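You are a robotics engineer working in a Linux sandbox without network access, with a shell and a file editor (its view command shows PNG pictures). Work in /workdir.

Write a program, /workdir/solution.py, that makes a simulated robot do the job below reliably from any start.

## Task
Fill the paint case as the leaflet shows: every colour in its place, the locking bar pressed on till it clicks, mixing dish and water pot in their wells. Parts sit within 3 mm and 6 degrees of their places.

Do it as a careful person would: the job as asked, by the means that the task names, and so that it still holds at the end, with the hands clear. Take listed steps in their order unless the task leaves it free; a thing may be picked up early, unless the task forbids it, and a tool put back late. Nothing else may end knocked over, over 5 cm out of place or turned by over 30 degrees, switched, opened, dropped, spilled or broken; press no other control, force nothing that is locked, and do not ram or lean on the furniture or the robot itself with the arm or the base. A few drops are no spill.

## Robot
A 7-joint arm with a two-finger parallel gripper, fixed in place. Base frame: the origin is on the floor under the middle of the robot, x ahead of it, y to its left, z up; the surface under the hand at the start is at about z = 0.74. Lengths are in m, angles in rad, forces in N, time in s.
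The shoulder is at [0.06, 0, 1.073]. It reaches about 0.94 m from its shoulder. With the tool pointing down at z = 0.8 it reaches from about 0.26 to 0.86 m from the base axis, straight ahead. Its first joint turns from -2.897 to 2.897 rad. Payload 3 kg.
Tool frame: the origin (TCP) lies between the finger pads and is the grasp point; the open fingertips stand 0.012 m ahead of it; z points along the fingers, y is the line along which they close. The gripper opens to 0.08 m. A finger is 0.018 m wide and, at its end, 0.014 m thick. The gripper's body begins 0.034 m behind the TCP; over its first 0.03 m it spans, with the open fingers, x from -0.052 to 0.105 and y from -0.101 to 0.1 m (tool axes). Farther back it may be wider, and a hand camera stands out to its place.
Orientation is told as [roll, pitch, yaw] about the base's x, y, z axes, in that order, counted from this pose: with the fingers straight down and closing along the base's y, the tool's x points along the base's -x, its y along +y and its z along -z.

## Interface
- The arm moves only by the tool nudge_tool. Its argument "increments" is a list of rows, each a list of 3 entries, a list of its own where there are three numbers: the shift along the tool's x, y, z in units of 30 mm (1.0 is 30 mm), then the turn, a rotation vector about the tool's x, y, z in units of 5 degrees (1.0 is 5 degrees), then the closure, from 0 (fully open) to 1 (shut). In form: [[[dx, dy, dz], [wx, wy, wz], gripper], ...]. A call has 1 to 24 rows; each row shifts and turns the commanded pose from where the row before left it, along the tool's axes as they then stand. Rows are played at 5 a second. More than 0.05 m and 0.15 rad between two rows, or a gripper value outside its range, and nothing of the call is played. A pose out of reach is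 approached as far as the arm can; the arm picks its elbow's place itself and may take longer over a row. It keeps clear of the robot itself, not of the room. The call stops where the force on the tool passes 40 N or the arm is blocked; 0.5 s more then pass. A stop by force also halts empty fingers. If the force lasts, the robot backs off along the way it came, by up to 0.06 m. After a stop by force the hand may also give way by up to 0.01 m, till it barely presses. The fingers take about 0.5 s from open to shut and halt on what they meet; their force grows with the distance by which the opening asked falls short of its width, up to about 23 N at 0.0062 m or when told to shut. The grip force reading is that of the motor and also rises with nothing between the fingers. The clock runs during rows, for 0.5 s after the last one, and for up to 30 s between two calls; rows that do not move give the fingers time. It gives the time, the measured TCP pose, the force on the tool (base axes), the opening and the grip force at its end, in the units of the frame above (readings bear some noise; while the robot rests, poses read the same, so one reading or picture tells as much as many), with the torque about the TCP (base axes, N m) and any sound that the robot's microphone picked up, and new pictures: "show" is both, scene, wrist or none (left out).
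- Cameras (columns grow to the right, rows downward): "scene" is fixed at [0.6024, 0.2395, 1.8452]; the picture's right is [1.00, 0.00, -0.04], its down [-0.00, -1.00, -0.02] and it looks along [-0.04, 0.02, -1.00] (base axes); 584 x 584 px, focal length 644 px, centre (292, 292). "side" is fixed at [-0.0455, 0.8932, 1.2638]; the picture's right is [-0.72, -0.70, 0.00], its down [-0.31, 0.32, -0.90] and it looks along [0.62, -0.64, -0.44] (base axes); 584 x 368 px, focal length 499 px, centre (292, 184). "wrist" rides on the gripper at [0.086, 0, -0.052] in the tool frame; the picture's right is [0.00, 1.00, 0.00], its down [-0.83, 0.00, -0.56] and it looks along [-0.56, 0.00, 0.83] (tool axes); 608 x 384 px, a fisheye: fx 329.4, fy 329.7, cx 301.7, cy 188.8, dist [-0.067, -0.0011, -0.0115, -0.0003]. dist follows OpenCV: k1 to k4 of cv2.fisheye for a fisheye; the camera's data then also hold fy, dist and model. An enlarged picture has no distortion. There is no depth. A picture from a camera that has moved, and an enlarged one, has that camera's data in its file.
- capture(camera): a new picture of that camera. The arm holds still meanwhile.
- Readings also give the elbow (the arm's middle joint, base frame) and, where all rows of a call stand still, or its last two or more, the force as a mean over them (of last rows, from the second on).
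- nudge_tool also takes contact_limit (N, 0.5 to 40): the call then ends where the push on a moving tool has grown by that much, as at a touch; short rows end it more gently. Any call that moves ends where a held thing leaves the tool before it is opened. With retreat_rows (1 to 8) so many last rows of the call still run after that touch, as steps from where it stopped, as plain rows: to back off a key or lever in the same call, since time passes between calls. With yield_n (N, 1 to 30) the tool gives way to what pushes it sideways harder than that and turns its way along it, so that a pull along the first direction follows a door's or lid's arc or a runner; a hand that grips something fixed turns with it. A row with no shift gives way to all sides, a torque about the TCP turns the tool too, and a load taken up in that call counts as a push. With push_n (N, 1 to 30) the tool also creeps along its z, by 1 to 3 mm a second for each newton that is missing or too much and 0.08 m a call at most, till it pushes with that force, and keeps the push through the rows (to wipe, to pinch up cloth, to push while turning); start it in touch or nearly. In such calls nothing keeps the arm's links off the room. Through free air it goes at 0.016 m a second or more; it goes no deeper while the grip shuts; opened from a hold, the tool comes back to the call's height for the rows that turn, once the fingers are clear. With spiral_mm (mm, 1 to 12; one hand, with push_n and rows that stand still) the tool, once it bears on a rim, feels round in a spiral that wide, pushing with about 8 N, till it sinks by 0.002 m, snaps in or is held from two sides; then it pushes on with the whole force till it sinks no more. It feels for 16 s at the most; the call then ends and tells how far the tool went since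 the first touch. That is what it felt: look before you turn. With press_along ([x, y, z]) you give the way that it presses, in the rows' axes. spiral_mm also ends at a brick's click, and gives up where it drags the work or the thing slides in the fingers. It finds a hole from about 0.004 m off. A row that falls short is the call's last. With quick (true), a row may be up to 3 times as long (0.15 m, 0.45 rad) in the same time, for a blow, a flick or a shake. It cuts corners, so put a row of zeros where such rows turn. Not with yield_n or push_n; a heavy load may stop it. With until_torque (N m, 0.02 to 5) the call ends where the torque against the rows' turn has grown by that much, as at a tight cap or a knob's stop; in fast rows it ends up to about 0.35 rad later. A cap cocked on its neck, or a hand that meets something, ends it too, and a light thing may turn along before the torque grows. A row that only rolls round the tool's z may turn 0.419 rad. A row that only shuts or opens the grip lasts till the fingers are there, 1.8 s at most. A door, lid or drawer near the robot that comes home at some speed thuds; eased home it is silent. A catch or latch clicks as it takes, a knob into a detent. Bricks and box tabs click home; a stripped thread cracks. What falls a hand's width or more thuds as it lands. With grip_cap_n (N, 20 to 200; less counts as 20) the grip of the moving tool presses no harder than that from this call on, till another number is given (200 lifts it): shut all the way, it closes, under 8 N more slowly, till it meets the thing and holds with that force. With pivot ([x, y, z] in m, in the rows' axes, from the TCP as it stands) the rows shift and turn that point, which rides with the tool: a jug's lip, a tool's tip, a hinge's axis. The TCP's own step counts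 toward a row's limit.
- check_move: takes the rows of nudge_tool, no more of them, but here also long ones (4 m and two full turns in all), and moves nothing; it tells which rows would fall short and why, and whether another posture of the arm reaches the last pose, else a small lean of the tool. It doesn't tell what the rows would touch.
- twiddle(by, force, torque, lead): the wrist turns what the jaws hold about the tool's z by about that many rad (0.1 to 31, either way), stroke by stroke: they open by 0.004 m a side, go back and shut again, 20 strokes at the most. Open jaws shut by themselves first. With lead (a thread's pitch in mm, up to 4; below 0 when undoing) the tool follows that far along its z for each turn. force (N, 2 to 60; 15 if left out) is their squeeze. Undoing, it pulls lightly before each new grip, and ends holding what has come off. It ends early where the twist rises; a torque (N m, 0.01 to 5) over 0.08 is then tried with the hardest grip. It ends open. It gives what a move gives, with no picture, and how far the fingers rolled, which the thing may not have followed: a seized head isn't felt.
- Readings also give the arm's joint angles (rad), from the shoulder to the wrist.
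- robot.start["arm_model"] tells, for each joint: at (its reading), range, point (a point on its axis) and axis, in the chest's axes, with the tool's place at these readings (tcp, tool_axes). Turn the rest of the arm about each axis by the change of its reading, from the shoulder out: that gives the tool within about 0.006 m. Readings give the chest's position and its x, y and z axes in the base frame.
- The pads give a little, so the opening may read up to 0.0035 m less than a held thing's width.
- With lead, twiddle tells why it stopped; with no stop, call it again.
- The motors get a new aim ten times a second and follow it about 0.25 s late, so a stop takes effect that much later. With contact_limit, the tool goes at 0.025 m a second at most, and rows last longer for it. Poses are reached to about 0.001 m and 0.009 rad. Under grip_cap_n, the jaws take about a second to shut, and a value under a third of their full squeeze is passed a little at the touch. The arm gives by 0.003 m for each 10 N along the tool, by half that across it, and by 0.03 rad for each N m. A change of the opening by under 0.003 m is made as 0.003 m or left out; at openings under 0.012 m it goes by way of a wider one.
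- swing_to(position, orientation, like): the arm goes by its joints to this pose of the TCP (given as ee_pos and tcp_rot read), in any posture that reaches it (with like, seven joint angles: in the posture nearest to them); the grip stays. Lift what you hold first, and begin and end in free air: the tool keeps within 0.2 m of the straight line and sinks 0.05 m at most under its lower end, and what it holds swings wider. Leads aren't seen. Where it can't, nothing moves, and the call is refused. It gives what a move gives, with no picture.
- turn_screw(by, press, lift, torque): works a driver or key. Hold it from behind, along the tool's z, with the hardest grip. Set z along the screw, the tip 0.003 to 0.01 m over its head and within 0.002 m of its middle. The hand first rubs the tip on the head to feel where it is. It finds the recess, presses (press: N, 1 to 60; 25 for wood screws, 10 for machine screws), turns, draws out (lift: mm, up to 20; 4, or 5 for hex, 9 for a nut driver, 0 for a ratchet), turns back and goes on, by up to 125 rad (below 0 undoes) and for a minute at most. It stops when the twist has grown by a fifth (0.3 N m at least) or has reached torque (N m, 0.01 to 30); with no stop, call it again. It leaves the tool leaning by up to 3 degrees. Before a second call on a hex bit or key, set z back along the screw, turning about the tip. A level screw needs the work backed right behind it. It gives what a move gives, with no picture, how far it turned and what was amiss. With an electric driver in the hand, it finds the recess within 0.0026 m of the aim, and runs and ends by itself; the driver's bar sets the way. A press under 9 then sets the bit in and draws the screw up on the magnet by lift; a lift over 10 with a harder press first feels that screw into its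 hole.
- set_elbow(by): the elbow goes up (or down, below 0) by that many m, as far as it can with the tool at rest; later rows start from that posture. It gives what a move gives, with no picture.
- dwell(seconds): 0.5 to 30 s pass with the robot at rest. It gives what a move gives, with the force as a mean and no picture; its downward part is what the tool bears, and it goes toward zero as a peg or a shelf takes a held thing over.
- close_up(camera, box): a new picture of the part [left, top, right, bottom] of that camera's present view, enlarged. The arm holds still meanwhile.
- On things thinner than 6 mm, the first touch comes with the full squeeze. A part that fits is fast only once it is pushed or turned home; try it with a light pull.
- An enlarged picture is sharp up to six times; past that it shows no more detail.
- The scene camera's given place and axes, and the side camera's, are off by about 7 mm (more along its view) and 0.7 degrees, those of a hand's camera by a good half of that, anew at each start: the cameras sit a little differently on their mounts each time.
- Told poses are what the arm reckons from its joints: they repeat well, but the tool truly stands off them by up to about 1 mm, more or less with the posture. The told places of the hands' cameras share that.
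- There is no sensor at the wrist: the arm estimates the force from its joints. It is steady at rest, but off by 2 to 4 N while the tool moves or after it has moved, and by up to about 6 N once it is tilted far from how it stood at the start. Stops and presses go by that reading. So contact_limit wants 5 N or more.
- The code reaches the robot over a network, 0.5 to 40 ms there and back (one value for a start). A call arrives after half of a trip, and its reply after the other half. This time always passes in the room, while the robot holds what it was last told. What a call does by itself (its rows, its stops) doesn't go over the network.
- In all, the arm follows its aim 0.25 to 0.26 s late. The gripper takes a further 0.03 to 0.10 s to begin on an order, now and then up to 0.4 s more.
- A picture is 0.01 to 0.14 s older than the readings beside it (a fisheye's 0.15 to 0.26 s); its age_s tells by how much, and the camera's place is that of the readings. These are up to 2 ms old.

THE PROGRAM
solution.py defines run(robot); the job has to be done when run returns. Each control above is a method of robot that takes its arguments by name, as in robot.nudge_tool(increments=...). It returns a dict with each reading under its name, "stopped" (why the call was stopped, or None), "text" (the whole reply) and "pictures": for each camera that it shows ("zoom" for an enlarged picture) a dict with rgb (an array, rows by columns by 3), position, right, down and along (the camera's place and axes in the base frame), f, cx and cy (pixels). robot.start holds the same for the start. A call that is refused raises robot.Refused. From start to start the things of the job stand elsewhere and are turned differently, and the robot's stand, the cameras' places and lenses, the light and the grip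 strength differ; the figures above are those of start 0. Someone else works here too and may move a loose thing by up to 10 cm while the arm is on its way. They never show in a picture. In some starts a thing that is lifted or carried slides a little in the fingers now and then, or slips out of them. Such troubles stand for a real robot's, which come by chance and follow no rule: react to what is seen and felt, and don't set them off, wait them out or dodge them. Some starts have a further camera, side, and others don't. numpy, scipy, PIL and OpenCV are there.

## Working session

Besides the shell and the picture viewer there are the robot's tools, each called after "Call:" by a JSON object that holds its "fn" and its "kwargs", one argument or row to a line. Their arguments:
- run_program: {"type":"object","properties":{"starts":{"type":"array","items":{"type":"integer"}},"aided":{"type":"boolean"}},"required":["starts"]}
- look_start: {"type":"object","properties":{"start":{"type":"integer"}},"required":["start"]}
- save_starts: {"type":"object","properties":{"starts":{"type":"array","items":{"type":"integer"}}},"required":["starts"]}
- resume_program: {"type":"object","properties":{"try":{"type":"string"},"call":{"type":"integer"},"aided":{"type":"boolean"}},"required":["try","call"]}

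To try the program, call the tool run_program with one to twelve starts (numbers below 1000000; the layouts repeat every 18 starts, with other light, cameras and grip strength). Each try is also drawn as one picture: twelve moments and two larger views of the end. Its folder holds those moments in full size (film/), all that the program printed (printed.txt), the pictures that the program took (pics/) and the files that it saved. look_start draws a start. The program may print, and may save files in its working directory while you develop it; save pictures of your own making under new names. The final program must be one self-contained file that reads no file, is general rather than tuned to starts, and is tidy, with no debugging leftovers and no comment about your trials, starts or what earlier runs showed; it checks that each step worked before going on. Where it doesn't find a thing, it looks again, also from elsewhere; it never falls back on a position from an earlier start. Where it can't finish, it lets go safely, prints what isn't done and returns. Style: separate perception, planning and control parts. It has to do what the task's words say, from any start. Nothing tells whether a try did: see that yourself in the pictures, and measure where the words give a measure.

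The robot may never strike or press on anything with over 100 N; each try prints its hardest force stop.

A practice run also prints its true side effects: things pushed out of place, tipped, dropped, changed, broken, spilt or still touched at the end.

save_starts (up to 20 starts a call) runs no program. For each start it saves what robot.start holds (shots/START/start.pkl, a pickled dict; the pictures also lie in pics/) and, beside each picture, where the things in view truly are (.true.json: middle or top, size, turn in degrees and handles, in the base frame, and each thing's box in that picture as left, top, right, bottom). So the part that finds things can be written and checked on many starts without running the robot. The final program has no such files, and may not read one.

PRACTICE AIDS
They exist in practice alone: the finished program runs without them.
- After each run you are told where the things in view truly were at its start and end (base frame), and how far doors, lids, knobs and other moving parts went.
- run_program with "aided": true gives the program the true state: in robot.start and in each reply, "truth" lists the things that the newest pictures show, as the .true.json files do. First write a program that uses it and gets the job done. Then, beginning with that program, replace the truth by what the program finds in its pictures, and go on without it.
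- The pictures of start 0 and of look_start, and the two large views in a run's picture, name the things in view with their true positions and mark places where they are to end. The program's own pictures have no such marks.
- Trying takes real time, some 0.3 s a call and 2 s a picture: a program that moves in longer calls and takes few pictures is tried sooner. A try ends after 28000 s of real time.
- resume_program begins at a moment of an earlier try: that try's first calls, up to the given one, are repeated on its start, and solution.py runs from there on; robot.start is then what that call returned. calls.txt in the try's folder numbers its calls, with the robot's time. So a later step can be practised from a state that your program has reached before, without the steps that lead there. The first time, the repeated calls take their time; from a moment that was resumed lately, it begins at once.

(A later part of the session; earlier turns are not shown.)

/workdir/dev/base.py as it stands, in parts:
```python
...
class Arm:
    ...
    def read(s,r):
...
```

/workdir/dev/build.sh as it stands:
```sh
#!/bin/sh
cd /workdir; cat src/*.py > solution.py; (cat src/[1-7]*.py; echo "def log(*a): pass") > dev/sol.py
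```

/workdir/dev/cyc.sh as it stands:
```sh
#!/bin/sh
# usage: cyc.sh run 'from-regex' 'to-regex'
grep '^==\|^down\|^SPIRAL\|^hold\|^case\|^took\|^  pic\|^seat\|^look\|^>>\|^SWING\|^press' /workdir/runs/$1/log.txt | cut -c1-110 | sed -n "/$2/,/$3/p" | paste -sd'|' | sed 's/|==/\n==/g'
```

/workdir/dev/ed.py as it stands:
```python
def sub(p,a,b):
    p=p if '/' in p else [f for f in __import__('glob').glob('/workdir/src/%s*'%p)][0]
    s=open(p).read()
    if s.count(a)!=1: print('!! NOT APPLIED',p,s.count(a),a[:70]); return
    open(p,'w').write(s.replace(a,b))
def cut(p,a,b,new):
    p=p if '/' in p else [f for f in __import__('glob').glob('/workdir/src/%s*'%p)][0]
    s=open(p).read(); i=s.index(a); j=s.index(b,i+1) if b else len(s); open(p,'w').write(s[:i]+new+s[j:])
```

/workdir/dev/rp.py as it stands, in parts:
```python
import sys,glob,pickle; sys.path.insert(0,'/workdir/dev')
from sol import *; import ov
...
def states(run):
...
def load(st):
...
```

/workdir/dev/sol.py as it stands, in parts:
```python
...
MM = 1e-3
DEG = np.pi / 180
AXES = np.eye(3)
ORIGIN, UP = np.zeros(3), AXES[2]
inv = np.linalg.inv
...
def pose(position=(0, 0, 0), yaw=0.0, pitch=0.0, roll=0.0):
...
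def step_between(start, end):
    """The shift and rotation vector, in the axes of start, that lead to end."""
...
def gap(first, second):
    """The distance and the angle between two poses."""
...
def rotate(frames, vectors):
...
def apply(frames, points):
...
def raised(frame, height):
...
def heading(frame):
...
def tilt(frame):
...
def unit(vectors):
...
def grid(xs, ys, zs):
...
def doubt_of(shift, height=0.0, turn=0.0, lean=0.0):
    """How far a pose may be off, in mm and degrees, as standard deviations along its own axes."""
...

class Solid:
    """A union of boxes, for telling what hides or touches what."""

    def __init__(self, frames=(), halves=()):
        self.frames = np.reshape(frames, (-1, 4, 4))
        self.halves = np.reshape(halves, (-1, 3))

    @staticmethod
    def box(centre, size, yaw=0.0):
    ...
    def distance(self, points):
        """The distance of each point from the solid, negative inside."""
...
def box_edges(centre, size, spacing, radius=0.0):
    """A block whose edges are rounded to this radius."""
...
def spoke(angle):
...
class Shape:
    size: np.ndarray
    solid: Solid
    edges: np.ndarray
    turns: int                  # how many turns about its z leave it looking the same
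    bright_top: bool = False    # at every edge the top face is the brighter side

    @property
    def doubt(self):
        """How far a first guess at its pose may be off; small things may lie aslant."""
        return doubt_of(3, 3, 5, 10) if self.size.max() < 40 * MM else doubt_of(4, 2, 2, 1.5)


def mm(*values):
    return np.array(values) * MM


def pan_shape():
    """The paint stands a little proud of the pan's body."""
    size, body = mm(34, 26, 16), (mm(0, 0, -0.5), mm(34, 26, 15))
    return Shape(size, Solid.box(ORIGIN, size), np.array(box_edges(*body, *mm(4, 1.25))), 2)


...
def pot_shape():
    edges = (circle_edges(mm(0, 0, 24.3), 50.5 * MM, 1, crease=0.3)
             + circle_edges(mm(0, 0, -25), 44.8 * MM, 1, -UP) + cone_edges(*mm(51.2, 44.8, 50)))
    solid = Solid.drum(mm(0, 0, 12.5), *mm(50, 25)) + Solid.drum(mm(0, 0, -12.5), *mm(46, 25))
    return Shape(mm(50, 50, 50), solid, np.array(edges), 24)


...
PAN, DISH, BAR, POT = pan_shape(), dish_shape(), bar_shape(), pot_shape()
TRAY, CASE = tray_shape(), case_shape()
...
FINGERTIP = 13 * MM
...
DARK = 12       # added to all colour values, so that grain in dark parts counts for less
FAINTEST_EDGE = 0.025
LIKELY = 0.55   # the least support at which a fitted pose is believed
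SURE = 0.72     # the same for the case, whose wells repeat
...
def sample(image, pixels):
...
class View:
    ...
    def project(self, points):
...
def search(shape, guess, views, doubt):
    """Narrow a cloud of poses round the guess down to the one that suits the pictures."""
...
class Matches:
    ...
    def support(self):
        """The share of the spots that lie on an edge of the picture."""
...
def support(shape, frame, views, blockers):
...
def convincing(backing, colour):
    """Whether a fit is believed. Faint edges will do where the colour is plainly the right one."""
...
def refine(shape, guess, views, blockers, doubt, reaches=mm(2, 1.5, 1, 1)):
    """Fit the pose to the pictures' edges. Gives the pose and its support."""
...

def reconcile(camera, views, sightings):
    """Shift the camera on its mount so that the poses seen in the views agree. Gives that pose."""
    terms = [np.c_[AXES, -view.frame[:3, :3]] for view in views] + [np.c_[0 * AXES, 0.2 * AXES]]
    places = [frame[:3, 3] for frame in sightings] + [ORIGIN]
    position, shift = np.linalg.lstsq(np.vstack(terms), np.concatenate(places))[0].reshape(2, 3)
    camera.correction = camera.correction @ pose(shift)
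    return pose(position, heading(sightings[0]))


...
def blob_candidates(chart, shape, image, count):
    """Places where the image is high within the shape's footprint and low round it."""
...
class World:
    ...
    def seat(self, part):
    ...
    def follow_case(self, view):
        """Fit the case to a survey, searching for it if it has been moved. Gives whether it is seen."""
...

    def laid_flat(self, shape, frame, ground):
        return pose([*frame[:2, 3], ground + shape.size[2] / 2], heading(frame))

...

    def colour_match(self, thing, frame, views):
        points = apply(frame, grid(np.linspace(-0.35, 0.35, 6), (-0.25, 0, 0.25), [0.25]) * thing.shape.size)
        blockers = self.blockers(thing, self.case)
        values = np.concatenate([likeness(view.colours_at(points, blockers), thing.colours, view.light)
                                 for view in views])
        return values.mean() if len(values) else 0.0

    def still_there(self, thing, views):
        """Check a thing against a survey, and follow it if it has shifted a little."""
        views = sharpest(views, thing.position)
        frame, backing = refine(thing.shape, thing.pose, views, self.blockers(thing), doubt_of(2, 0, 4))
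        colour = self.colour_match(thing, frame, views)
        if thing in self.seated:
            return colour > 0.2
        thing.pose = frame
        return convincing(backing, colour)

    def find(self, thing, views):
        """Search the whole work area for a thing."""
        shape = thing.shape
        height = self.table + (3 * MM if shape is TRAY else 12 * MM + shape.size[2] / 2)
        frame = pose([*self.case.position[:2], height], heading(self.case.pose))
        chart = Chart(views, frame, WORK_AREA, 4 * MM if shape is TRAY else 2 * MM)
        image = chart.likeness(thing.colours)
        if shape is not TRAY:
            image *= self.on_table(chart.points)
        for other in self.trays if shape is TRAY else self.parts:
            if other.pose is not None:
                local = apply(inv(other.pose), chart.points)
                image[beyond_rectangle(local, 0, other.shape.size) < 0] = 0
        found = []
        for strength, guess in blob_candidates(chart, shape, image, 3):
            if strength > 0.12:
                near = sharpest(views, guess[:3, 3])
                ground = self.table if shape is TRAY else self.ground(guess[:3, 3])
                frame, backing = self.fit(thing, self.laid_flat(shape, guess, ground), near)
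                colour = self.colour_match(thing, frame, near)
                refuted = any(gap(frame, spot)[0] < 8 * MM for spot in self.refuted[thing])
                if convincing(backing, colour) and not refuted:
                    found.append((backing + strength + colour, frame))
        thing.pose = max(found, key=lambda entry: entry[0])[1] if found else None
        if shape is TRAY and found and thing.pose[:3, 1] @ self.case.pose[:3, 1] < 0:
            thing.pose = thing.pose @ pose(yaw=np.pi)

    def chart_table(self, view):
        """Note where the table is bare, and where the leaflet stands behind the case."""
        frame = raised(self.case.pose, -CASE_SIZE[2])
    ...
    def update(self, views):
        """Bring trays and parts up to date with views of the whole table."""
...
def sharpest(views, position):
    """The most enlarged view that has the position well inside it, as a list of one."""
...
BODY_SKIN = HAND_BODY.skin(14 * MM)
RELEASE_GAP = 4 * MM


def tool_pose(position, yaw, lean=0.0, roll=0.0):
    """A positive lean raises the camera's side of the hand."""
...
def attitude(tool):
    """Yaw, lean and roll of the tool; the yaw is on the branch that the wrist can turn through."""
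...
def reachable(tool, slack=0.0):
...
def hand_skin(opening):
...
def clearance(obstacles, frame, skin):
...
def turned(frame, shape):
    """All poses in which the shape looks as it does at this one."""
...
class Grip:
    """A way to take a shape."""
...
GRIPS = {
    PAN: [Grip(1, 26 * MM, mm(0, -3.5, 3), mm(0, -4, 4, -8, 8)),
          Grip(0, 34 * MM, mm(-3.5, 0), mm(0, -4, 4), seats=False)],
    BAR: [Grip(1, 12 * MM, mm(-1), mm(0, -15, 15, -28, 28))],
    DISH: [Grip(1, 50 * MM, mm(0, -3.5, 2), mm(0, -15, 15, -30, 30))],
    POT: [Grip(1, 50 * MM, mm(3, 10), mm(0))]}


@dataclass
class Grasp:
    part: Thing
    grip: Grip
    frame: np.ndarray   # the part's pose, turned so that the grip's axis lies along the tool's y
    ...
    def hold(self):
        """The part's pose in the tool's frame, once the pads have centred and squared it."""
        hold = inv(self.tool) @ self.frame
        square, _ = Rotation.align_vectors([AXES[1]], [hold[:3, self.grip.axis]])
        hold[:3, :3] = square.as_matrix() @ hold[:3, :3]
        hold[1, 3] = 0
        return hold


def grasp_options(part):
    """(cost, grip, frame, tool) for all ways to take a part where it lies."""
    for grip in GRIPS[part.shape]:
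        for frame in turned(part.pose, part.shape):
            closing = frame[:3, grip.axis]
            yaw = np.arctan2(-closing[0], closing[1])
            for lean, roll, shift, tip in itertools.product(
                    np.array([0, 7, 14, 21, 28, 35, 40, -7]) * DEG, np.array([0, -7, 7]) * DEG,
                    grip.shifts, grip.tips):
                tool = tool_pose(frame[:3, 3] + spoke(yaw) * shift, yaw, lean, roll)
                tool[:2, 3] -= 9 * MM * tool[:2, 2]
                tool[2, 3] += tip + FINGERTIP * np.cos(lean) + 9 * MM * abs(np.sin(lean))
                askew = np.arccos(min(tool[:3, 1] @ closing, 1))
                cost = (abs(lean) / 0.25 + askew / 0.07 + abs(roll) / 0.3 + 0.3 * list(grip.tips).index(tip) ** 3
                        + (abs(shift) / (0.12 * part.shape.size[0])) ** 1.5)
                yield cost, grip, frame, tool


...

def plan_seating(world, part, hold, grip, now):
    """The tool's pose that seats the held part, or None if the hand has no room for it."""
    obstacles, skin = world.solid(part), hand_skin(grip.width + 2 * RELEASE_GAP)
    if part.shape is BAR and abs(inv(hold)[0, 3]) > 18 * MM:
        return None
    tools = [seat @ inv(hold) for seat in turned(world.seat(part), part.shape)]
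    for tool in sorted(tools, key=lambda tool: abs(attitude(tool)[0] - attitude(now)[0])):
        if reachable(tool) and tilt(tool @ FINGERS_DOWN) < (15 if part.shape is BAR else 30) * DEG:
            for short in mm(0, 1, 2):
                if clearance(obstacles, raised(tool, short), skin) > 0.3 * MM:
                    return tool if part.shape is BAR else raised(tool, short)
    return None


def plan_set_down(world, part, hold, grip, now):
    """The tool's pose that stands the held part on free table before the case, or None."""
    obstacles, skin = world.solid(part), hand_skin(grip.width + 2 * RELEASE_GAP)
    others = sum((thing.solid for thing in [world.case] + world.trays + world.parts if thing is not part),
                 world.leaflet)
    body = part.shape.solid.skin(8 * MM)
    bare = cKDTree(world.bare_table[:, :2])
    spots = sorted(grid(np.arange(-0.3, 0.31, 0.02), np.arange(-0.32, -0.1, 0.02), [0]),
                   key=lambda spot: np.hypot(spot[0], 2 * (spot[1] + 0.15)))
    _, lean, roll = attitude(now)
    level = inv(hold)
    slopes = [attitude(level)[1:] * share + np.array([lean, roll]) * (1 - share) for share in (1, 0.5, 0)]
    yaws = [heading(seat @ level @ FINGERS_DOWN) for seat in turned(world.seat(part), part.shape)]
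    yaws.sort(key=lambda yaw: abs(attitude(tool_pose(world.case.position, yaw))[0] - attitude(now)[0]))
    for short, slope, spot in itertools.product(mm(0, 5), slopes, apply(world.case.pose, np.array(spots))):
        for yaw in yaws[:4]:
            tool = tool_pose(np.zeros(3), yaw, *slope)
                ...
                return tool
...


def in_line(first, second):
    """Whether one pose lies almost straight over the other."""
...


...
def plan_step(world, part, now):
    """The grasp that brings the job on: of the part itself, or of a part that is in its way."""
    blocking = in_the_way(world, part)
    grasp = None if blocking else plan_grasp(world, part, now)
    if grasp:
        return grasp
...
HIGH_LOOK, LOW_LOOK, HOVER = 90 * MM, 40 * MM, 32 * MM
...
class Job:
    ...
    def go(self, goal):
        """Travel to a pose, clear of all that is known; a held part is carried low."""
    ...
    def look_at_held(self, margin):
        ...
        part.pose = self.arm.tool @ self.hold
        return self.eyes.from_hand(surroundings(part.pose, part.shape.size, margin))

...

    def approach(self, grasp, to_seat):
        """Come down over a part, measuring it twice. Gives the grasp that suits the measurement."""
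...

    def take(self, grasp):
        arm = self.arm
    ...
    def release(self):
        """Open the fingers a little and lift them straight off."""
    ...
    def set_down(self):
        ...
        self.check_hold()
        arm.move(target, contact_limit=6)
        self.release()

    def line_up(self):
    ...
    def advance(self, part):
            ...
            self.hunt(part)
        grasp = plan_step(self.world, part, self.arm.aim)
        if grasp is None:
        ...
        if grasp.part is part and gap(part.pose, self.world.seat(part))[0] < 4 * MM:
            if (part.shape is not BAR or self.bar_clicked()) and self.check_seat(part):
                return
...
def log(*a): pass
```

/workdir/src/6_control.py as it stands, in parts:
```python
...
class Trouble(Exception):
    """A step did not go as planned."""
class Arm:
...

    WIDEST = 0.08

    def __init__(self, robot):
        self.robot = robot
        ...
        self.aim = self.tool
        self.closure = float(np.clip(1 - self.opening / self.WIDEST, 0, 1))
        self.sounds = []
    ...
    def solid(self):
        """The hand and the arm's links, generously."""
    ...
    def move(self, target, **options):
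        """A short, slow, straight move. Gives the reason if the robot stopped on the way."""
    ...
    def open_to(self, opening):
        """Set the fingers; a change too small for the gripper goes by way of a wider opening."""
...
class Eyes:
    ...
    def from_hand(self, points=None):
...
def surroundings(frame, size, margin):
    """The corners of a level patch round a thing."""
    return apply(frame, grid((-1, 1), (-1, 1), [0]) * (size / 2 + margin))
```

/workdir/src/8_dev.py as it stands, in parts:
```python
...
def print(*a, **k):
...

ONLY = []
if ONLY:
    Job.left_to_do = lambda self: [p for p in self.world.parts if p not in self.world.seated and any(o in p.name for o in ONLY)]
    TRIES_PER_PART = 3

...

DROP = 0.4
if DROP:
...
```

View /workdir/v/a.png

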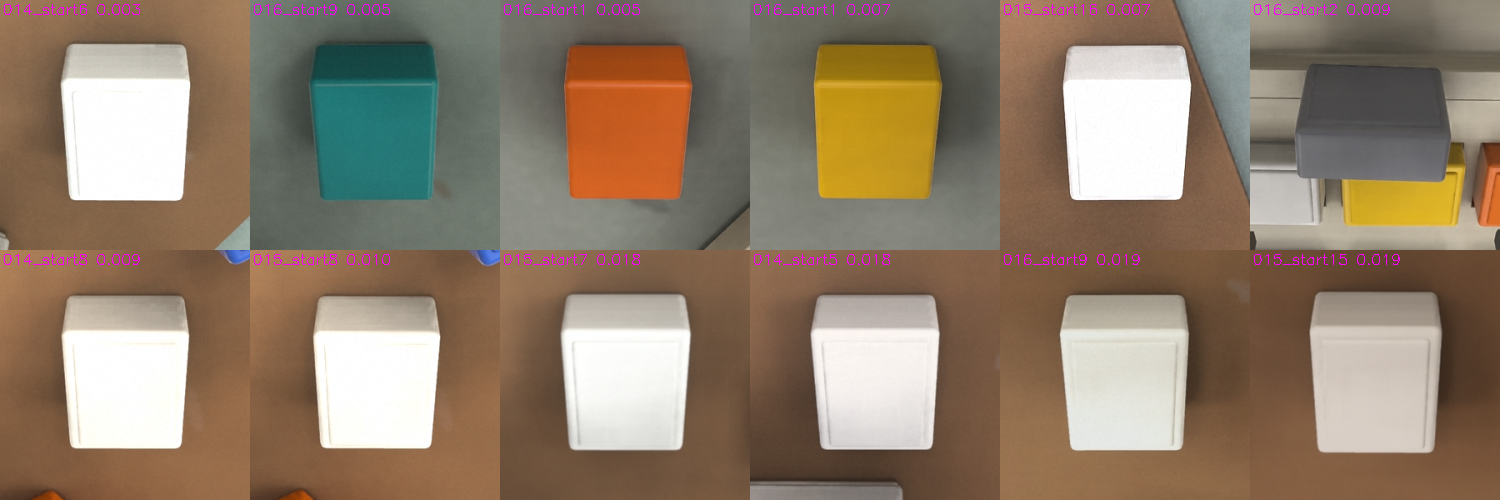

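```bash
cd /workdir; cp -r src /workdir/dev/src_v015; cat > /tmp/e.py <<'E'
import sys; sys.path.insert(0,'/workdir/dev')
from ed import *
# ---- geometry / set
sub('1','''class Solid:''','''def level_doubt(frame, shift, turn):
    """The same for a thing that rests on one of its faces, and can only slide and turn there."""
    return (doubt_of(shift, 0, turn).reshape(2, 3) @ np.abs(frame[:3, :3])).ravel()


class Solid:''')
sub('2','''    bright_top: bool = False    # at every edge the top face is the brighter side
''','''    bright_top: bool = False    # at every edge the top face is the brighter side
    tumbles: tuple = ()         # pitch and roll, in degrees, of the ways in which it may land

    @property
    def corners(self):
        return grid(*[(-0.5, 0.5)] * 3) * self.size
''')
sub('2','''def mm(*values):''','''def settled(shape, frame):
    """The frame, turned about its middle, once the shape has tipped onto a face."""
    up = frame[2, :3]
    axis = np.argmax(np.abs(up) / shape.size)
    turn, _ = Rotation.align_vectors([UP], [frame[:3, axis] * np.sign(up[axis])])
    rest = frame.copy()
    rest[:3, :3] = turn.as_matrix() @ frame[:3, :3]
    return rest


def tumbled(frame):
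    return tilt(frame) > 25 * DEG


def mm(*values):''')
sub('2','''np.array(box_edges(*body, *mm(4, 1.25))), 2)''','''np.array(box_edges(*body, *mm(4, 1.25))), 2,
                 tumbles=((0, 0), (0, 90), (90, 0), (30, 0), (-30, 0), (0, 40), (0, -40)))''')
sub('2','''np.array(edges), 24)''','''np.array(edges), 24, tumbles=((25, 0), (-25, 0), (86, 0), (-86, 0)))''')
# ---- perception
sub('3','''def reconcile(''','''def rim_relief(frame, view):
    """How much the shading varies where the rim round a pan's paint would be. None if it can't tell."""
    facing = unit(view.frame[:3, 3] - frame[:3, 3]) @ frame[:3, 2]
    reliefs, colours = [], []
    for axis, side in itertools.product(range(2), (-1, 1)):
        half = PAN.size[[axis, 1 - axis]] / 2
        strip = grid(np.linspace(-1, 1, 30) * (half[0] - 5 * MM),
                     side * (half[1] - np.linspace(2, 4, 11) * MM), mm(7.5))
        pixels = view.project(apply(frame, strip[:, [axis, 1 - axis, 2]])).reshape(30, 11, 2)
        reliefs.append(np.ptp(sample(view.tones, pixels)[..., 0].mean(0)))
        colours.append(sample(view.rgb, pixels))
    burnt_out = np.median(colours) > 248
    return None if facing < 0.55 or burnt_out else np.sort(reliefs)[1:].mean()


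def paint_side_up(frame, views):
    """A pan's pose with its z through the paint; the underside is plain and has no rim."""
    def evidence(side):
        reliefs = [rim_relief(side, view) for view in views]
        return max((relief - FAINTEST_RIM for relief in reliefs if relief is not None), default=0)

    return max((frame, frame @ pose(roll=np.pi)), key=evidence)


def reconcile(''')
sub('3','''FAINTEST_EDGE = 0.025
''','''FAINTEST_EDGE, FAINTEST_RIM = 0.025, 0.016
''')
# ---- world
cut('4','    def laid_flat','    def colour_match','''    def laid_flat(self, shape, frame):
        """The shape at rest on what lies under it."""
        rest = settled(shape, frame)
        ground = self.table if shape is TRAY else self.ground(frame[:3, 3])
        rest[2, 3] = ground + np.abs(rest[2, :3]) @ shape.size / 2
        return rest

    def fit_near(self, thing, guess, views, doubt):
        """The pose of a loose thing near the guess, and its support. Lying flat is preferred."""
        shape = thing.shape
        blockers = self.blockers(thing).near(guess[:3, 3], shape.size[0] / 2 + 0.1)
        free, free_support = refine(shape, search(shape, guess, views, doubt), views, blockers, doubt)
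        flat = self.laid_flat(shape, free)
        flat, flat_support = refine(shape, flat, views, blockers, level_doubt(flat, 3, 5), mm(3, 2, 1.5, 1, 1))
        one_level = len({self.ground(corner) for corner in apply(flat, shape.corners)}) == 1
        favour = 0.2 if one_level and not (shape is POT and tumbled(flat)) else 0.04
        return (flat, flat_support) if flat_support + favour > free_support else (free, free_support)

    def fit(self, thing, guess, views):
        """The same, but a part that fits badly is also tried in the ways in which it may have fallen."""
        shape = thing.shape
        fits = [self.fit_near(thing, guess, views, shape.doubt)]
        if fits[0][1] < 0.75:
            ray = guess[:3, 3] - np.mean([view.frame[:3, 3] for view in views], 0)
            for yaw, (pitch, roll) in itertools.product(range(0, 180, 30), shape.tumbles):
                start = pose(ORIGIN, yaw * DEG, pitch * DEG, roll * DEG)
                height = self.ground(guess[:3, 3]) + np.abs(start[2, :3]) @ shape.size / 2
                start[:3, 3] = guess[:3, 3] + ray * (height - guess[2, 3]) / ray[2]
                frame, backing = self.fit_near(thing, start, views, doubt_of(*[shape.size[0] / 8 / MM] * 2, 12, 12))
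                fits.append((frame, backing - 0.1 * tumbled(frame)))
        return max(fits, key=by_support)

''')
sub('4','''self.blockers(thing), doubt_of(2, 0, 4))''','''self.blockers(thing),
                                level_doubt(thing.pose, 2, 4))''')
cut('4','        found = []','        if shape is TRAY and found','''        found = []
        blobs = [blob for blob in blob_candidates(chart, shape, image, 3) if blob[0] > 0.12]
        for k, (strength, guess) in enumerate(blobs + blobs[:1]):
            near, guess = sharpest(views, guess[:3, 3]), self.laid_flat(shape, guess)
            if k < len(blobs):
                frame, backing = self.fit_near(thing, guess, near, shape.doubt)
            elif not found:
                frame, backing = self.fit(thing, guess, near)
            else:
                break
            colour = self.colour_match(thing, frame, near)
            refuted = any(gap(frame, spot)[0] < 8 * MM for spot in self.refuted[thing])
            if convincing(backing, colour) and not refuted:
                found.append((backing + strength + colour, frame))
        thing.pose = max(found, key=lambda entry: entry[0])[1] if found else None
''')
# ---- planning
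sub('5','''    POT: [Grip(1, 50 * MM, mm(3, 10), mm(0))]}
''','''    POT: [Grip(1, 50 * MM, mm(3, 10), mm(0))]}
TUMBLED_GRIPS = GRIPS | {
    PAN: [Grip(axis, PAN.size[axis], mm(-2, 2, 7), mm(0, -4, 4), seats=False) for axis in range(3)],
    POT: [Grip(1, 48 * MM, mm(-7, -3), mm(0, -6, 6), seats=False)]}
LEANS, ROLLS = np.array([0, 7, 14, 21, 28, 35, 40, -7]) * DEG, np.array([0, -7, 7]) * DEG
WIDE_LEANS, WIDE_ROLLS = np.arange(-28, 50, 7) * DEG, np.array([0, -10, 10, -22, 22]) * DEG
''')
sub('5','''        square, _ = Rotation.align_vectors([AXES[1]], [hold[:3, self.grip.axis]])
''','''        axis = hold[:3, self.grip.axis]
        square, _ = Rotation.align_vectors([AXES[1]], [axis * np.sign(axis[1])])
''')
cut('5','def grasp_options','def plan_seating','''def closing_lines(part, grip):
    """The part's frames, and the directions in which the fingers may close on them."""
    frame = part.pose
    if part.shape is POT and tumbled(frame):
        frame = frame @ pose(yaw=np.arctan2(frame[2, 1], frame[2, 0]))
        return [(frame, frame[:3, 1] * side) for side in (1, -1)]
    frames = turned(frame, part.shape)[:part.shape.turns // 2]
    return [(frame, frame[:3, grip.axis] * side) for frame in frames for side in (1, -1)
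            if abs(frame[2, grip.axis]) < np.sin(42 * DEG)]


def grasp_options(part):
    """(cost, grip, frame, tool) for all ways to take a part where it lies."""
    grips, leans, rolls = (TUMBLED_GRIPS, WIDE_LEANS, WIDE_ROLLS) if tumbled(part.pose) else (GRIPS, LEANS, ROLLS)
    top = rotate(part.pose, part.shape.corners)[:, 2].max()
    for grip in grips[part.shape]:
        tips = [(0.3 * rank ** 3, tip) for rank, tip in enumerate(grip.tips) if tip < top - 4.5 * MM]
        for (frame, closing), lean, roll, shift, (cost, tip) in itertools.product(
                closing_lines(part, grip), leans, rolls, grip.shifts, tips):
            yaw = np.arctan2(-closing[0], closing[1])
            tool = tool_pose(frame[:3, 3] + spoke(yaw) * shift, yaw, lean, roll)
            tool[:2, 3] -= 9 * MM * tool[:2, 2]
            tool[2, 3] += tip + FINGERTIP * np.cos(lean) + 9 * MM * abs(np.sin(lean))
            askew = np.arccos(min(tool[:3, 1] @ closing, 1))
            cost += (abs(lean) / 0.25 + askew / 0.07 + abs(roll) / 0.3
                     + (abs(shift) / (0.12 * part.shape.size[0])) ** 1.5)
            if askew < 30 * DEG:
                yield cost, grip, frame, tool


def plan_grasp(world, part, now, to_seat=True):
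    """The best grasp of a part with the tool at now, or None.

    Direct grasps are preferred, and for a fallen part those in which it can be stood up.
    """
    obstacles = world.solid(part).near(part.position, 0.3)
    yaw_now = attitude(now)[0]
    options = [(cost + 0.15 * abs(attitude(tool)[0] - yaw_now), grip, frame, tool)
               for cost, grip, frame, tool in grasp_options(part)
               if reachable(tool) and reachable(raised(tool, 0.04))]
    least = 6 if tilt(part.pose) > 135 * DEG else 0     # it takes two goes to turn a part over
    best, lowest = None, np.inf
    for cost, grip, frame, tool in sorted(options, key=lambda option: option[0]):
        if cost + least >= lowest:
            break
        span = np.ptp(rotate(frame, part.shape.corners) @ tool[:3, 1]) - part.shape.size[grip.axis] + grip.width
        for side_gap, extra in ((6 * MM, 0), (3 * MM, 0.5)):
            grasp = Grasp(part, grip, frame, tool, min(span + 2 * side_gap, WIDEST), False)
            room = clearance(obstacles, tool, hand_skin(grasp.opening))
            total = cost + extra + max(0, 3.4 * MM - room) / MM
            if room < MM or total >= lowest or clearance(part.solid, tool, BODY_SKIN) < 3 * MM:
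                continue
            if tumbled(frame):
                total += 6 * min((way.quarters for way in ways_to_stand(part.shape, grasp.hold(), grip)), default=3)
            elif to_seat:
                square = grip.seats and abs(tool[:3, 1] @ frame[:3, grip.axis]) > np.cos(8 * DEG)
                grasp.direct = square and plan_seating(world, part, grasp.hold(), grip, tool) is not None
                total += 0 if grasp.direct else 3
            if total < lowest:
                best, lowest = grasp, total
    return best


''')
cut('5','def plan_set_down','def in_line','''@dataclass(order=True)
class Stance:
    """A way to hold a part on level ground before letting it go."""
    quarters: int   # how many quarter turns from upright it then comes to rest, at worst
    cost: float
    lean: float
    roll: float
    height: float   # of the tool over the ground


def ways_to_stand(shape, hold, grip):
    """The stances for a held part, the best first."""
    def rest(lean, roll=0.0):
        return settled(shape, tool_pose(ORIGIN, 0, lean, roll) @ hold)

    skin, body = hand_skin(grip.width + 2 * RELEASE_GAP), apply(hold, shape.solid.skin(12 * MM))
    flat_on_a_face = {tuple(attitude(rest(lean) @ inv(hold))[1:].round(3)) for lean in WIDE_LEANS[::5]}
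    stances = []
    for lean, roll in flat_on_a_face | {(lean, 0.0) for lean in WIDE_LEANS}:
        tool = tool_pose(ORIGIN, 0, lean, roll)
        part_depth, hand_depth = (-apply(tool, points)[:, 2].min() for points in (body, skin))
        drop = max(0, hand_depth + 2 * MM - part_depth)
        if drop < 6 * MM and WIDE_LEANS[0] <= lean <= WIDE_LEANS[-1] and abs(roll) < 25 * DEG:
            quarters = max(round(tilt(rest(lean + slip, roll)) / (np.pi / 2)) for slip in (-7 * DEG, 7 * DEG))
            cost = gap(tool @ hold, rest(lean, roll))[1] + 0.1 * abs(lean) + 10 * DEG * drop / MM
            stances.append(Stance(quarters, cost, lean, roll, part_depth + drop))
    return sorted(stances)


def plan_set_down(world, part, hold, grip, now):
    """The tool's pose that stands the held part on free table before the case, or None."""
    obstacles, skin = world.solid(part), hand_skin(grip.width + 2 * RELEASE_GAP)
    others = sum((thing.solid for thing in [world.case] + world.trays + world.parts if thing is not part),
                 world.leaflet)
    body = part.shape.solid.skin(8 * MM)
    bare = cKDTree(world.bare_table[:, :2])
    spots = grid(np.arange(-0.3, 0.31, 0.02), np.arange(-0.32, -0.1, 0.02), [0])
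    for stance in ways_to_stand(part.shape, hold, grip)[:8]:
        # An upright part is laid as it will lie in the case; any other needs room for a leaning hand.
        across = np.pi / 2 if grip.axis == 0 and not stance.quarters else 0
        yaws = sorted(heading(world.case.pose) + across + np.arange(4) * np.pi / 2, key=lambda yaw: (
            round(abs(np.sin(yaw - heading(world.case.pose) - across))),
            abs(attitude(tool_pose(world.case.position, yaw))[0] - attitude(now)[0])))
        best = -0.21 if stance.quarters else -0.15
        nearest_first = spots[np.argsort(np.hypot(spots[:, 0], 2 * (spots[:, 1] - best)))]
        for spot, yaw in itertools.product(apply(world.case.pose, nearest_first), yaws):
            tool = tool_pose(UP * (world.table + stance.height), yaw, stance.lean, stance.roll)
            tool[:2, 3] = spot[:2] - (tool @ hold)[:2, 3]
            points = apply(tool @ hold, body)
            if (reachable(tool) and bare.query(points[:, :2])[0].max() < 25 * MM
                    and others.distance(points).min() > 35 * MM and clearance(obstacles, tool, skin) > MM):
                return tool
    return None


def plan_looks(world, part, opening):
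    """Tool poses from which the wrist camera sees a part from all sides, its broad faces first."""
    broad = part.pose[:3, 2 if part.shape is PAN and abs(part.pose[2, 2]) < 0.7 else 0]
    obstacles, skin = world.solid(), hand_skin(opening)
    for turn in np.array([0, 180, 90, 270, 45, 225, 135, 315]) * DEG:
        tools = (tool_pose(part.position + UP * height, np.arctan2(broad[1], broad[0]) + turn, lean)
                 for height, lean in ((0.06, -12 * DEG), (0.09, 0), (0.09, 25 * DEG)))
        yield from itertools.islice(
            (tool for tool in tools if reachable(tool) and clearance(obstacles, tool, skin) > 12 * MM), 1)


''')
sub('5','RELEASE_GAP = 4 * MM\n','RELEASE_GAP = 4 * MM\nWIDEST = 0.08\n')
s=open('src/6_control.py').read().replace('    WIDEST = 0.08\n\n','').replace('self.WIDEST','WIDEST'); open('src/6_control.py','w').write(s)
sub('5','''    grasp = None if blocking else plan_grasp(world, part, now)
''','''    grasp = None if blocking else plan_grasp(world, part, now)
''')
# ---- job
cut('7','    def approach(','    def take(','''    def measure_loose(self, part, views):
        """Fit a part that lies under the hand to the wrist camera's views; the last one counts most."""
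        world = self.world
        frame, _ = world.fit(part, part.pose, views)
        frame, backing = refine(part.shape, frame, views[-1:], world.blockers(part), level_doubt(frame, 1, 1))
        log('look', step_between(part.pose, frame), backing, tilt(frame) / DEG)
        if backing < LIKELY:
            if backing < 0.25:
                world.refuted[part].append(part.pose)
            part.pose = None
            raise Trouble('it is not where it was')
        if part.shape is PAN:
            log('rim', *[rim_relief(f, v) for f in (frame, frame @ pose(roll=np.pi)) for v in views])
        part.pose = paint_side_up(frame, views) if part.shape is PAN else frame

    def inspect(self, part):
        """Measure a part that lies awkwardly from two sides."""
        views = []
        self.arm.open_to(0.06)
        for tool in plan_looks(self.world, part, self.arm.opening):
            with suppress(Trouble):
                self.go(tool)
                views.append(self.eyes.from_hand(surroundings(pose(part.position), part.shape.size, 40 * MM)))
            if len(views) == 2:
                break
        if views:
            self.measure_loose(part, views)

    def approach(self, grasp, to_seat):
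        """Come down over a part, measuring it twice. Gives the grasp that suits the measurement."""
        part, views = grasp.part, []
        for height, margin in ((HIGH_LOOK, 60 * MM), (LOW_LOOK, 30 * MM)):
            self.arm.open_to(grasp.opening)
            self.go(raised(grasp.tool, height))
            views.append(self.eyes.from_hand(surroundings(part.pose, part.shape.size, margin)))
            self.measure_loose(part, views)
            grasp = plan_grasp(self.world, part, self.arm.aim, to_seat)
            if grasp is None:
                raise Trouble('the fingers have no room')
        return grasp

''')
sub('7','''        arm.move(target, contact_limit=6)
        self.release()
''','''        log('took down', attitude(target) / DEG, tilt(target @ self.hold) / DEG)
        arm.move(target, contact_limit=6)
        self.release()
        grasp.part.pose = self.world.laid_flat(grasp.part.shape, grasp.part.pose)
''')
cut('7','''        grasp = plan_step(self.world, part, self.arm.aim)''','''            if (part.shape is not BAR or''','''        if tumbled(part.pose) or plan_grasp(self.world, part, self.arm.aim, to_seat=False) is None:
            self.inspect(part)
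        grasp = plan_step(self.world, part, self.arm.aim)
        if grasp is None:
            raise Trouble('the fingers have no room')
        grasp = self.approach(grasp, to_seat=grasp.part is part)
        if grasp.part is part and gap(part.pose, self.world.seat(part))[0] < 4 * MM and not tumbled(part.pose):
''')
sub('6','''    """The corners of a level patch round a thing."""
    return apply(frame, grid((-1, 1), (-1, 1), [0]) * (size / 2 + margin))''','''    """The corners of a level patch round a thing."""
    frame = pose(frame[:3, 3]) if tumbled(frame) else frame
    return apply(frame, grid((-1, 1), (-1, 1), [0]) * (size / 2 + margin))''')
sub('7','surroundings(pose(part.position), part','surroundings(part.pose, part')
E
python /tmp/e.py; sed -i "s/\\\\|^press'/\\\\|^press\\\\|^rim'/" dev/cyc.sh; sh dev/build.sh; cat > /tmp/t.py <<'E'
import sys,time; sys.path.insert(0,'/workdir/dev')
from rp import *
np.set_printoptions(precision=3)
def survey(S,n):
    v,W=load(S[n]); W.follow_case(v); W.chart_table(v)
    vs=[v]+[load(S[n+k])[0] for k in (1,2,3)]
    t=time.time(); W.update(vs); print('  survey %.1fs'%(time.time()-t)); return W
def show(W,p,now):
    t=time.time(); g=plan_grasp(W,p,now)
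    if g is None: print('  no grasp %.1fs'%(time.time()-t)); return
    t1=time.time(); T=plan_set_down(W,p,g.hold(),g.grip,g.tool)
    print('  grasp axis',g.grip.axis,(attitude(g.tool)/DEG).round(),round(g.opening/MM),'%.1fs'%(t1-t),'down',None if T is None else ((attitude(T)/DEG).round(),T[:3,3],round(tilt(T@g.hold())/DEG)),'%.1fs'%(time.time()-t1))
for run,n,w,name in (('016_start1',184,None,'teal'),('016_start2',192,221,'grey'),('016_start3',78,82,'purple'),('016_start9',203,207,'pot')):
    S=states(run); W=survey(S,n); p=part(W,name); print(run,None if p.pose is None else (p.position,round(tilt(p.pose)/DEG)))
    if p.pose is None: continue
    if w:
        v=load(S[w])[0]; t=time.time(); f,b=W.fit(p,p.pose,[v]); print('  wrist',f[:3,3],round(tilt(f)/DEG),round(b,2),'%.1fs'%(time.time()-t)); p.pose=f
    show(W,p,S[n]['tool'])
    if name=='purple':
        for r in (np.pi,np.pi/2,-np.pi/2):
            p.pose=W.laid_flat(PAN,W.case.pose@pose([0,-.21,0],np.pi/2,0,r)); print(' roll',r); show(W,p,S[n]['tool'])
E
python /tmp/t.py
```

```text
  survey 0.1s
016_start1 (array([ 0.716, -0.025,  0.748]), 32)
  grasp axis 0 [135.   0. -10.] 43 1.8s down (array([90., 26.,  0.]), array([0.559, 0.25 , 0.767]), 0) 0.1s
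  survey 1.9s
016_start2 (array([0.689, 0.227, 0.768]), 73)
  wrist [0.686 0.225 0.77 ] 90 0.73 1.4s
  grasp axis 1 [174.  -0.   0.] 38 0.4s down (array([178.,  49.,   0.]), array([0.492, 0.167, 0.764]), 41) 0.0s
  survey 0.5s
016_start3 (array([ 0.671, -0.052,  0.753]), 16)
  wrist [ 0.673 -0.052  0.761] 90 0.81 1.4s
  grasp axis 0 [185.  -0.   0.] 42 2.6s down (array([180.,  49.,   0.]), array([0.534, 0.119, 0.762]), 41) 0.0s
 roll 3.141592653589793
  grasp axis 0 [ 90. -21.   0.] 46 1.2s down (array([90., 49., -0.]), array([0.482, 0.13 , 0.762]), 110) 0.0s
 roll 1.5707963267948966
  grasp axis 0 [90. -0.  0.] 46 0.4s down (array([180.,  49.,   0.]), array([0.534, 0.119, 0.762]), 41) 0.0s
 roll -1.5707963267948966
  grasp axis 0 [-90.  -0.   0.] 46 0.5s down (array([180.,  49.,   0.]), array([0.534, 0.119, 0.762]), 41) 0.0s
  survey 0.6s
016_start9 (array([0.719, 0.523, 0.767]), 0)
  wrist [0.718 0.524 0.763] 84 0.76 3.1s
  grasp axis 1 [ 43. -21.  -0.] 60 1.5s down (array([-46., -15.,   0.]), array([0.439, 0.255, 0.779]), 90) 0.0s/workdir/dev/sol.py:1088: UserWarning: Gimbal lock detected. Setting third angle to zero since it is not possible to uniquely determine all angles.
  total += 6 * min((way.quarters for way in ways_to_stand(part.shape, grasp.hold(), grip)), default=3)
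/workdir/dev/sol.py:1149: UserWarning: Gimbal lock detected. Setting third angle to zero since it is not possible to uniquely determine all angles.
  for stance in ways_to_stand(part.shape, hold, grip)[:8]:
```

```bash
cd /workdir; cat > /tmp/e.py <<'E'
import sys; sys.path.insert(0,'/workdir/dev')
from ed import *
sub('5','''                total += 6 * min((way.quarters for way in ways_to_stand(part.shape, grasp.hold(), grip)), default=3)
''','''                stances = ways_to_stand(part.shape, grasp.hold(), grip)
                total += 10 * stances[0].quarters + 5 * stances[0].cost if stances else 30
''')
sub('5','least = 6 if','least = 10 if')
sub('5','''    flat_on_a_face = {tuple(attitude(rest(lean) @ inv(hold))[1:].round(3)) for lean in WIDE_LEANS[::5]}
''','''    tools = [rest(lean) @ inv(hold) for lean in WIDE_LEANS[::5]]
    flat_on_a_face = {tuple(attitude(tool)[1:].round(3)) for tool in tools if tool[2, 2] < -0.5}
''')
sub('8','DROP = 0.4','DROP = 0.0')
sub('8','ONLY = []','''_run = run


def run(robot):
    if 'wrist' not in robot.start.get('pictures', {}):
        robot.start = robot.nudge_tool(increments=[[[0, 0, 0], [0, 0, 0], 0.0]] * 3, show='both')
    _run(robot)


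ONLY = []''')
sub('8','ONLY = []',"ONLY = ['teal', 'grey', 'purple', 'pot']")
sub('8','TRIES_PER_PART = 3','TRIES_PER_PART = 6')
E
python /tmp/e.py; sh dev/build.sh; python /tmp/t.py 2>&1 | grep grasp; for a in "1 760" "2 783" "3 323" "9 907"; do set -- $a; awk -v t=$2 '$2<t && $4=="nudge_tool"{l=$0} END{print l}' runs/016_start$1/calls.txt; done; cat > /tmp/only.sh <<'E'
cd /workdir; sed -i "s/^ONLY = .*/ONLY = [$1]/" src/8_dev.py; sh dev/build.sh
E
sh /tmp/only.sh "'purple'"
```

```text
  grasp axis 0 [135.   0. -10.] 43 2.0s down (array([90., 26.,  0.]), array([0.559, 0.25 , 0.767]), 0) 0.1s
  grasp axis 1 [174. -28.   0.] 38 4.4s down (array([178.,  49.,   0.]), array([0.488, 0.167, 0.759]), 13) 0.0s
  grasp axis 0 [185. -21.   0.] 42 11.4s down (array([180.,  49.,   0.]), array([0.531, 0.119, 0.759]), 20) 0.0s
  grasp axis 0 [ 90. -21.   0.] 46 4.4s down (array([90., 49., -0.]), array([0.482, 0.13 , 0.762]), 110) 0.0s
  grasp axis 0 [ 90. -21.   0.] 46 4.8s down (array([180.,  49.,   0.]), array([0.531, 0.119, 0.759]), 20) 0.0s
  grasp axis 0 [-90. -21.   0.] 46 5.8s down (array([180.,  49.,   0.]), array([0.531, 0.119, 0.759]), 20) 0.0s
  grasp axis 1 [ 43. -21.  -0.] 60 2.0s down (array([-46., -15.,   0.]), array([0.439, 0.255, 0.779]), 90) 0.0s
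575 759.7 s nudge_tool
598 779.3 s nudge_tool
247 322.6 s nudge_tool
701 902.5 s nudge_tool
```

Call:
{"fn": "resume_program", "kwargs": {
  "try": "016_start3",
  "call": 247,
  "aided": true
}}

```text
start 3: the program ran to its end; ended at 489 s after 83 calls; force stops 0; side effects: none; picture: runs/017_start3/film.png
truly, at the start (base frame, m): paint case middle [0.703, 0.119, 0.755], turned -90.0 degrees; white paint pan middle [0.718, -0.075, 0.754], turned 126.0 degrees; yellow paint pan middle [0.65, 0.412, 0.754], turned 79.0 degrees; orange paint pan middle [0.622, -0.177, 0.754], turned -119.0 degrees; red paint pan middle [0.58, 0.397, 0.753], turned 154.0 degrees; pink paint pan middle [0.645, 0.358, 0.754], turned -31.0 degrees; purple paint pan middle [0.681, -0.203, 0.754], turned 41.0 degrees; blue paint pan middle [0.578, -0.097, 0.752], turned -24.0 degrees; teal paint pan middle [0.738, -0.167, 0.754], turned 84.0 degrees; green paint pan middle [0.765, 0.33, 0.754], turned -82.0 degrees; brown paint pan middle [0.689, -0.143, 0.754], turned 62.0 degrees; grey paint pan middle [0.765, 0.41, 0.754], turned -96.0 degrees; black paint pan middle [0.655, 0.294, 0.754], turned 34.0 degrees; mixing dish middle [0.795, -0.16, 0.754], turned -87.0 degrees; water pot middle [0.84, 0.36, 0.771], turned -90.0 degrees; locking bar middle [0.73, 0.485, 0.757], turned 0.0 degrees
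truly, at the end (base frame, m): paint case middle [0.703, 0.119, 0.755], turned -90.0 degrees; white paint pan middle [0.691, 0.218, 0.754], turned -90.0 degrees; yellow paint pan middle [0.692, 0.178, 0.754], turned 90.0 degrees; orange paint pan middle [0.692, 0.138, 0.754], turned -90.0 degrees; red paint pan middle [0.692, 0.099, 0.754], turned 90.0 degrees; pink paint pan middle [0.692, 0.059, 0.754], turned -90.0 degrees; purple paint pan middle [0.692, 0.018, 0.754], turned -89.0 degrees; blue paint pan middle [0.578, -0.097, 0.752], turned -24.0 degrees; teal paint pan middle [0.738, -0.167, 0.754], turned 84.0 degrees; green paint pan middle [0.765, 0.33, 0.754], turned -82.0 degrees; brown paint pan middle [0.689, -0.143, 0.754], turned 62.0 degrees; grey paint pan middle [0.765, 0.41, 0.754], turned -96.0 degrees; black paint pan middle [0.655, 0.294, 0.754], turned 34.0 degrees; mixing dish middle [0.795, -0.16, 0.754], turned -87.0 degrees; water pot middle [0.84, 0.36, 0.771], turned -90.0 degrees; locking bar middle [0.73, 0.485, 0.757], turned 0.0 degrees
purple pan: set down on the table
The case is filled and the bar has clicked.
```

```bash
cd /workdir; dev/cyc.sh 017_start3 '==' 'filled' | cut -c1-1100; grep TRUE runs/017_start3/log.txt | uniq | tail -7; sh /tmp/only.sh "'pot'"
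```

```text
== purple pan 372.1 []|  pic 11|look [0.4 2.2 2.7 | 0.1 143.7 103.3] 0.9087 91.93|rim None None|  pic 12|look [0.1 0.5 -0.1 | -0.6 0.1 -0.1] 0.9486 91.36|rim None 0.113 None None|took [0.2 -0.7 -0.4 | 0.1 0.1 -0.5] 0.0332 [184. -21.   0.] False|  pic 13|hold [0.3 0.4 0.5 | -1.0 -0.1 -0.1] 0.9629 0.0332|took down [180.2  49.    0. ] 20.5|>> purple pan: set down on the table
== purple pan 454.6 []|  pic 18|look [0.0 -2.6 -0.0 | 0.0 0.0 -0.8] 0.9601 0|rim 0.07971 None|  pic 19|look [0.3 0.1 -0.0 | 0.0 0.0 -0.0] 0.9749 1.909e-06|rim 0.08232 0.1482 None None|took [-0.3 -0.3 -0.0 | 0.2 -0.1 -0.1] 0.0248 [87.6 -0.   0. ] True|  pic 20|hold [0.4 0.5 0.1 | -0.0 0.1 -0.0] 0.9888 0.0248|  pic 21|hold [0.0 0.1 -0.2 | 0.1 -0.2 -0.1] 0.9936 0.0248|case [0.2 0.1 -0.2 | 0.0 -0.0 -0.0] 0.9572|  pic 22|hold [-0.0 -0.2 -0.4 | 0.2 -0.5 -0.2] 0.9692 0.0248|case [-0.2 -0.1 0.1 | 0.0 -0.0 0.0] 0.9117|down 0.0035 [-0.2 0.2 -0.1 | 0.1 0.0 -0.1] [2.2, 1.4, 0.7]|down 0 [-0.2 0.3 -0.0 | 0.1 0.0 -0.1] [2.3, 2.5, 2.2]|  pic 23|case [0.0 0.1 -0.1 | 0.0 0.0 -0.0] 0.9665|seat [-0.4 -0.3 -0.2 | -0.0 -0.0 0.3] 0.9319 [-1.1 -0.3 -0.2 | -0.1 -3.9 0.2] 0.9505|>> purple pan: seated|>> The case is filled and the bar has clicked.
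    TRUE [ 72. -19.   5.] 5 90 [0.746, 0.772]
    TRUE [ 70. -19.  38.] 5 90 [0.779, 0.805]
    TRUE [ -99. -146.   -6.] -2 0 [0.74, 0.756]
    TRUE [-100. -146.   26.] -2 0 [0.772, 0.788]
    TRUE [ 1.  1. 33.] 0 0 [0.779, 0.795]
    TRUE [ 2.  0. 10.] 0 0 [0.756, 0.772]
    TRUE [1. 0. 0.] 1 0 [0.746, 0.762]
```

Call:
{"fn": "resume_program", "kwargs": {
  "try": "016_start9",
  "call": 701,
  "aided": true
}}

```text
start 9: the program ran to its end; ended at 958 s after 26 calls; force stops 0; side effects: none; picture: runs/018_start9/film.png
truly, at the start (base frame, m): paint case middle [0.599, 0.406, 0.755], turned -46.0 degrees; white paint pan middle [0.732, 0.251, 0.754], turned -46.0 degrees; yellow paint pan middle [0.375, 0.635, 0.754], turned 81.0 degrees; orange paint pan middle [0.709, 0.122, 0.754], turned 83.0 degrees; red paint pan middle [0.358, 0.511, 0.754], turned -99.0 degrees; pink paint pan middle [0.409, 0.6, 0.754], turned 35.0 degrees; purple paint pan middle [0.781, 0.103, 0.754], turned -51.0 degrees; blue paint pan middle [0.682, 0.202, 0.754], turned -53.0 degrees; teal paint pan middle [0.875, 0.139, 0.754], turned -68.0 degrees; green paint pan middle [0.484, 0.598, 0.754], turned -37.0 degrees; brown paint pan middle [0.803, 0.209, 0.754], turned 29.0 degrees; grey paint pan middle [0.428, 0.654, 0.754], turned -51.0 degrees; black paint pan middle [0.435, 0.548, 0.754], turned -43.0 degrees; mixing dish middle [0.852, 0.272, 0.754], turned -42.0 degrees; water pot middle [0.516, 0.672, 0.771], turned -45.0 degrees; locking bar middle [0.35, 0.682, 0.757], turned 45.0 degrees
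truly, at the end (base frame, m): paint case middle [0.599, 0.405, 0.755], turned -46.0 degrees; white paint pan middle [0.522, 0.47, 0.754], turned -46.0 degrees; yellow paint pan middle [0.549, 0.441, 0.754], turned 134.0 degrees; orange paint pan middle [0.577, 0.412, 0.754], turned 134.0 degrees; red paint pan middle [0.605, 0.383, 0.754], turned -46.0 degrees; pink paint pan middle [0.632, 0.355, 0.754], turned -46.0 degrees; purple paint pan middle [0.66, 0.326, 0.754], turned -46.0 degrees; blue paint pan middle [0.485, 0.435, 0.754], turned -46.0 degrees; teal paint pan middle [0.513, 0.406, 0.754], turned -46.0 degrees; green paint pan middle [0.541, 0.378, 0.754], turned -46.0 degrees; brown paint pan middle [0.568, 0.349, 0.754], turned -46.0 degrees; grey paint pan middle [0.596, 0.32, 0.754], turned -46.0 degrees; black paint pan middle [0.624, 0.291, 0.754], turned -46.0 degrees; mixing dish middle [0.605, 0.475, 0.754], turned -46.0 degrees; water pot middle [0.718, 0.524, 0.763], turned -46.0 degrees; locking bar middle [0.573, 0.38, 0.773], turned 134.0 degrees
water pot: the case is not in sight
water pot: the case is not in sight
water pot: the case is not in sight
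water pot: the case is not in sight
water pot: the case is not in sight
water pot: the case is not in sight
Not done: water pot
```

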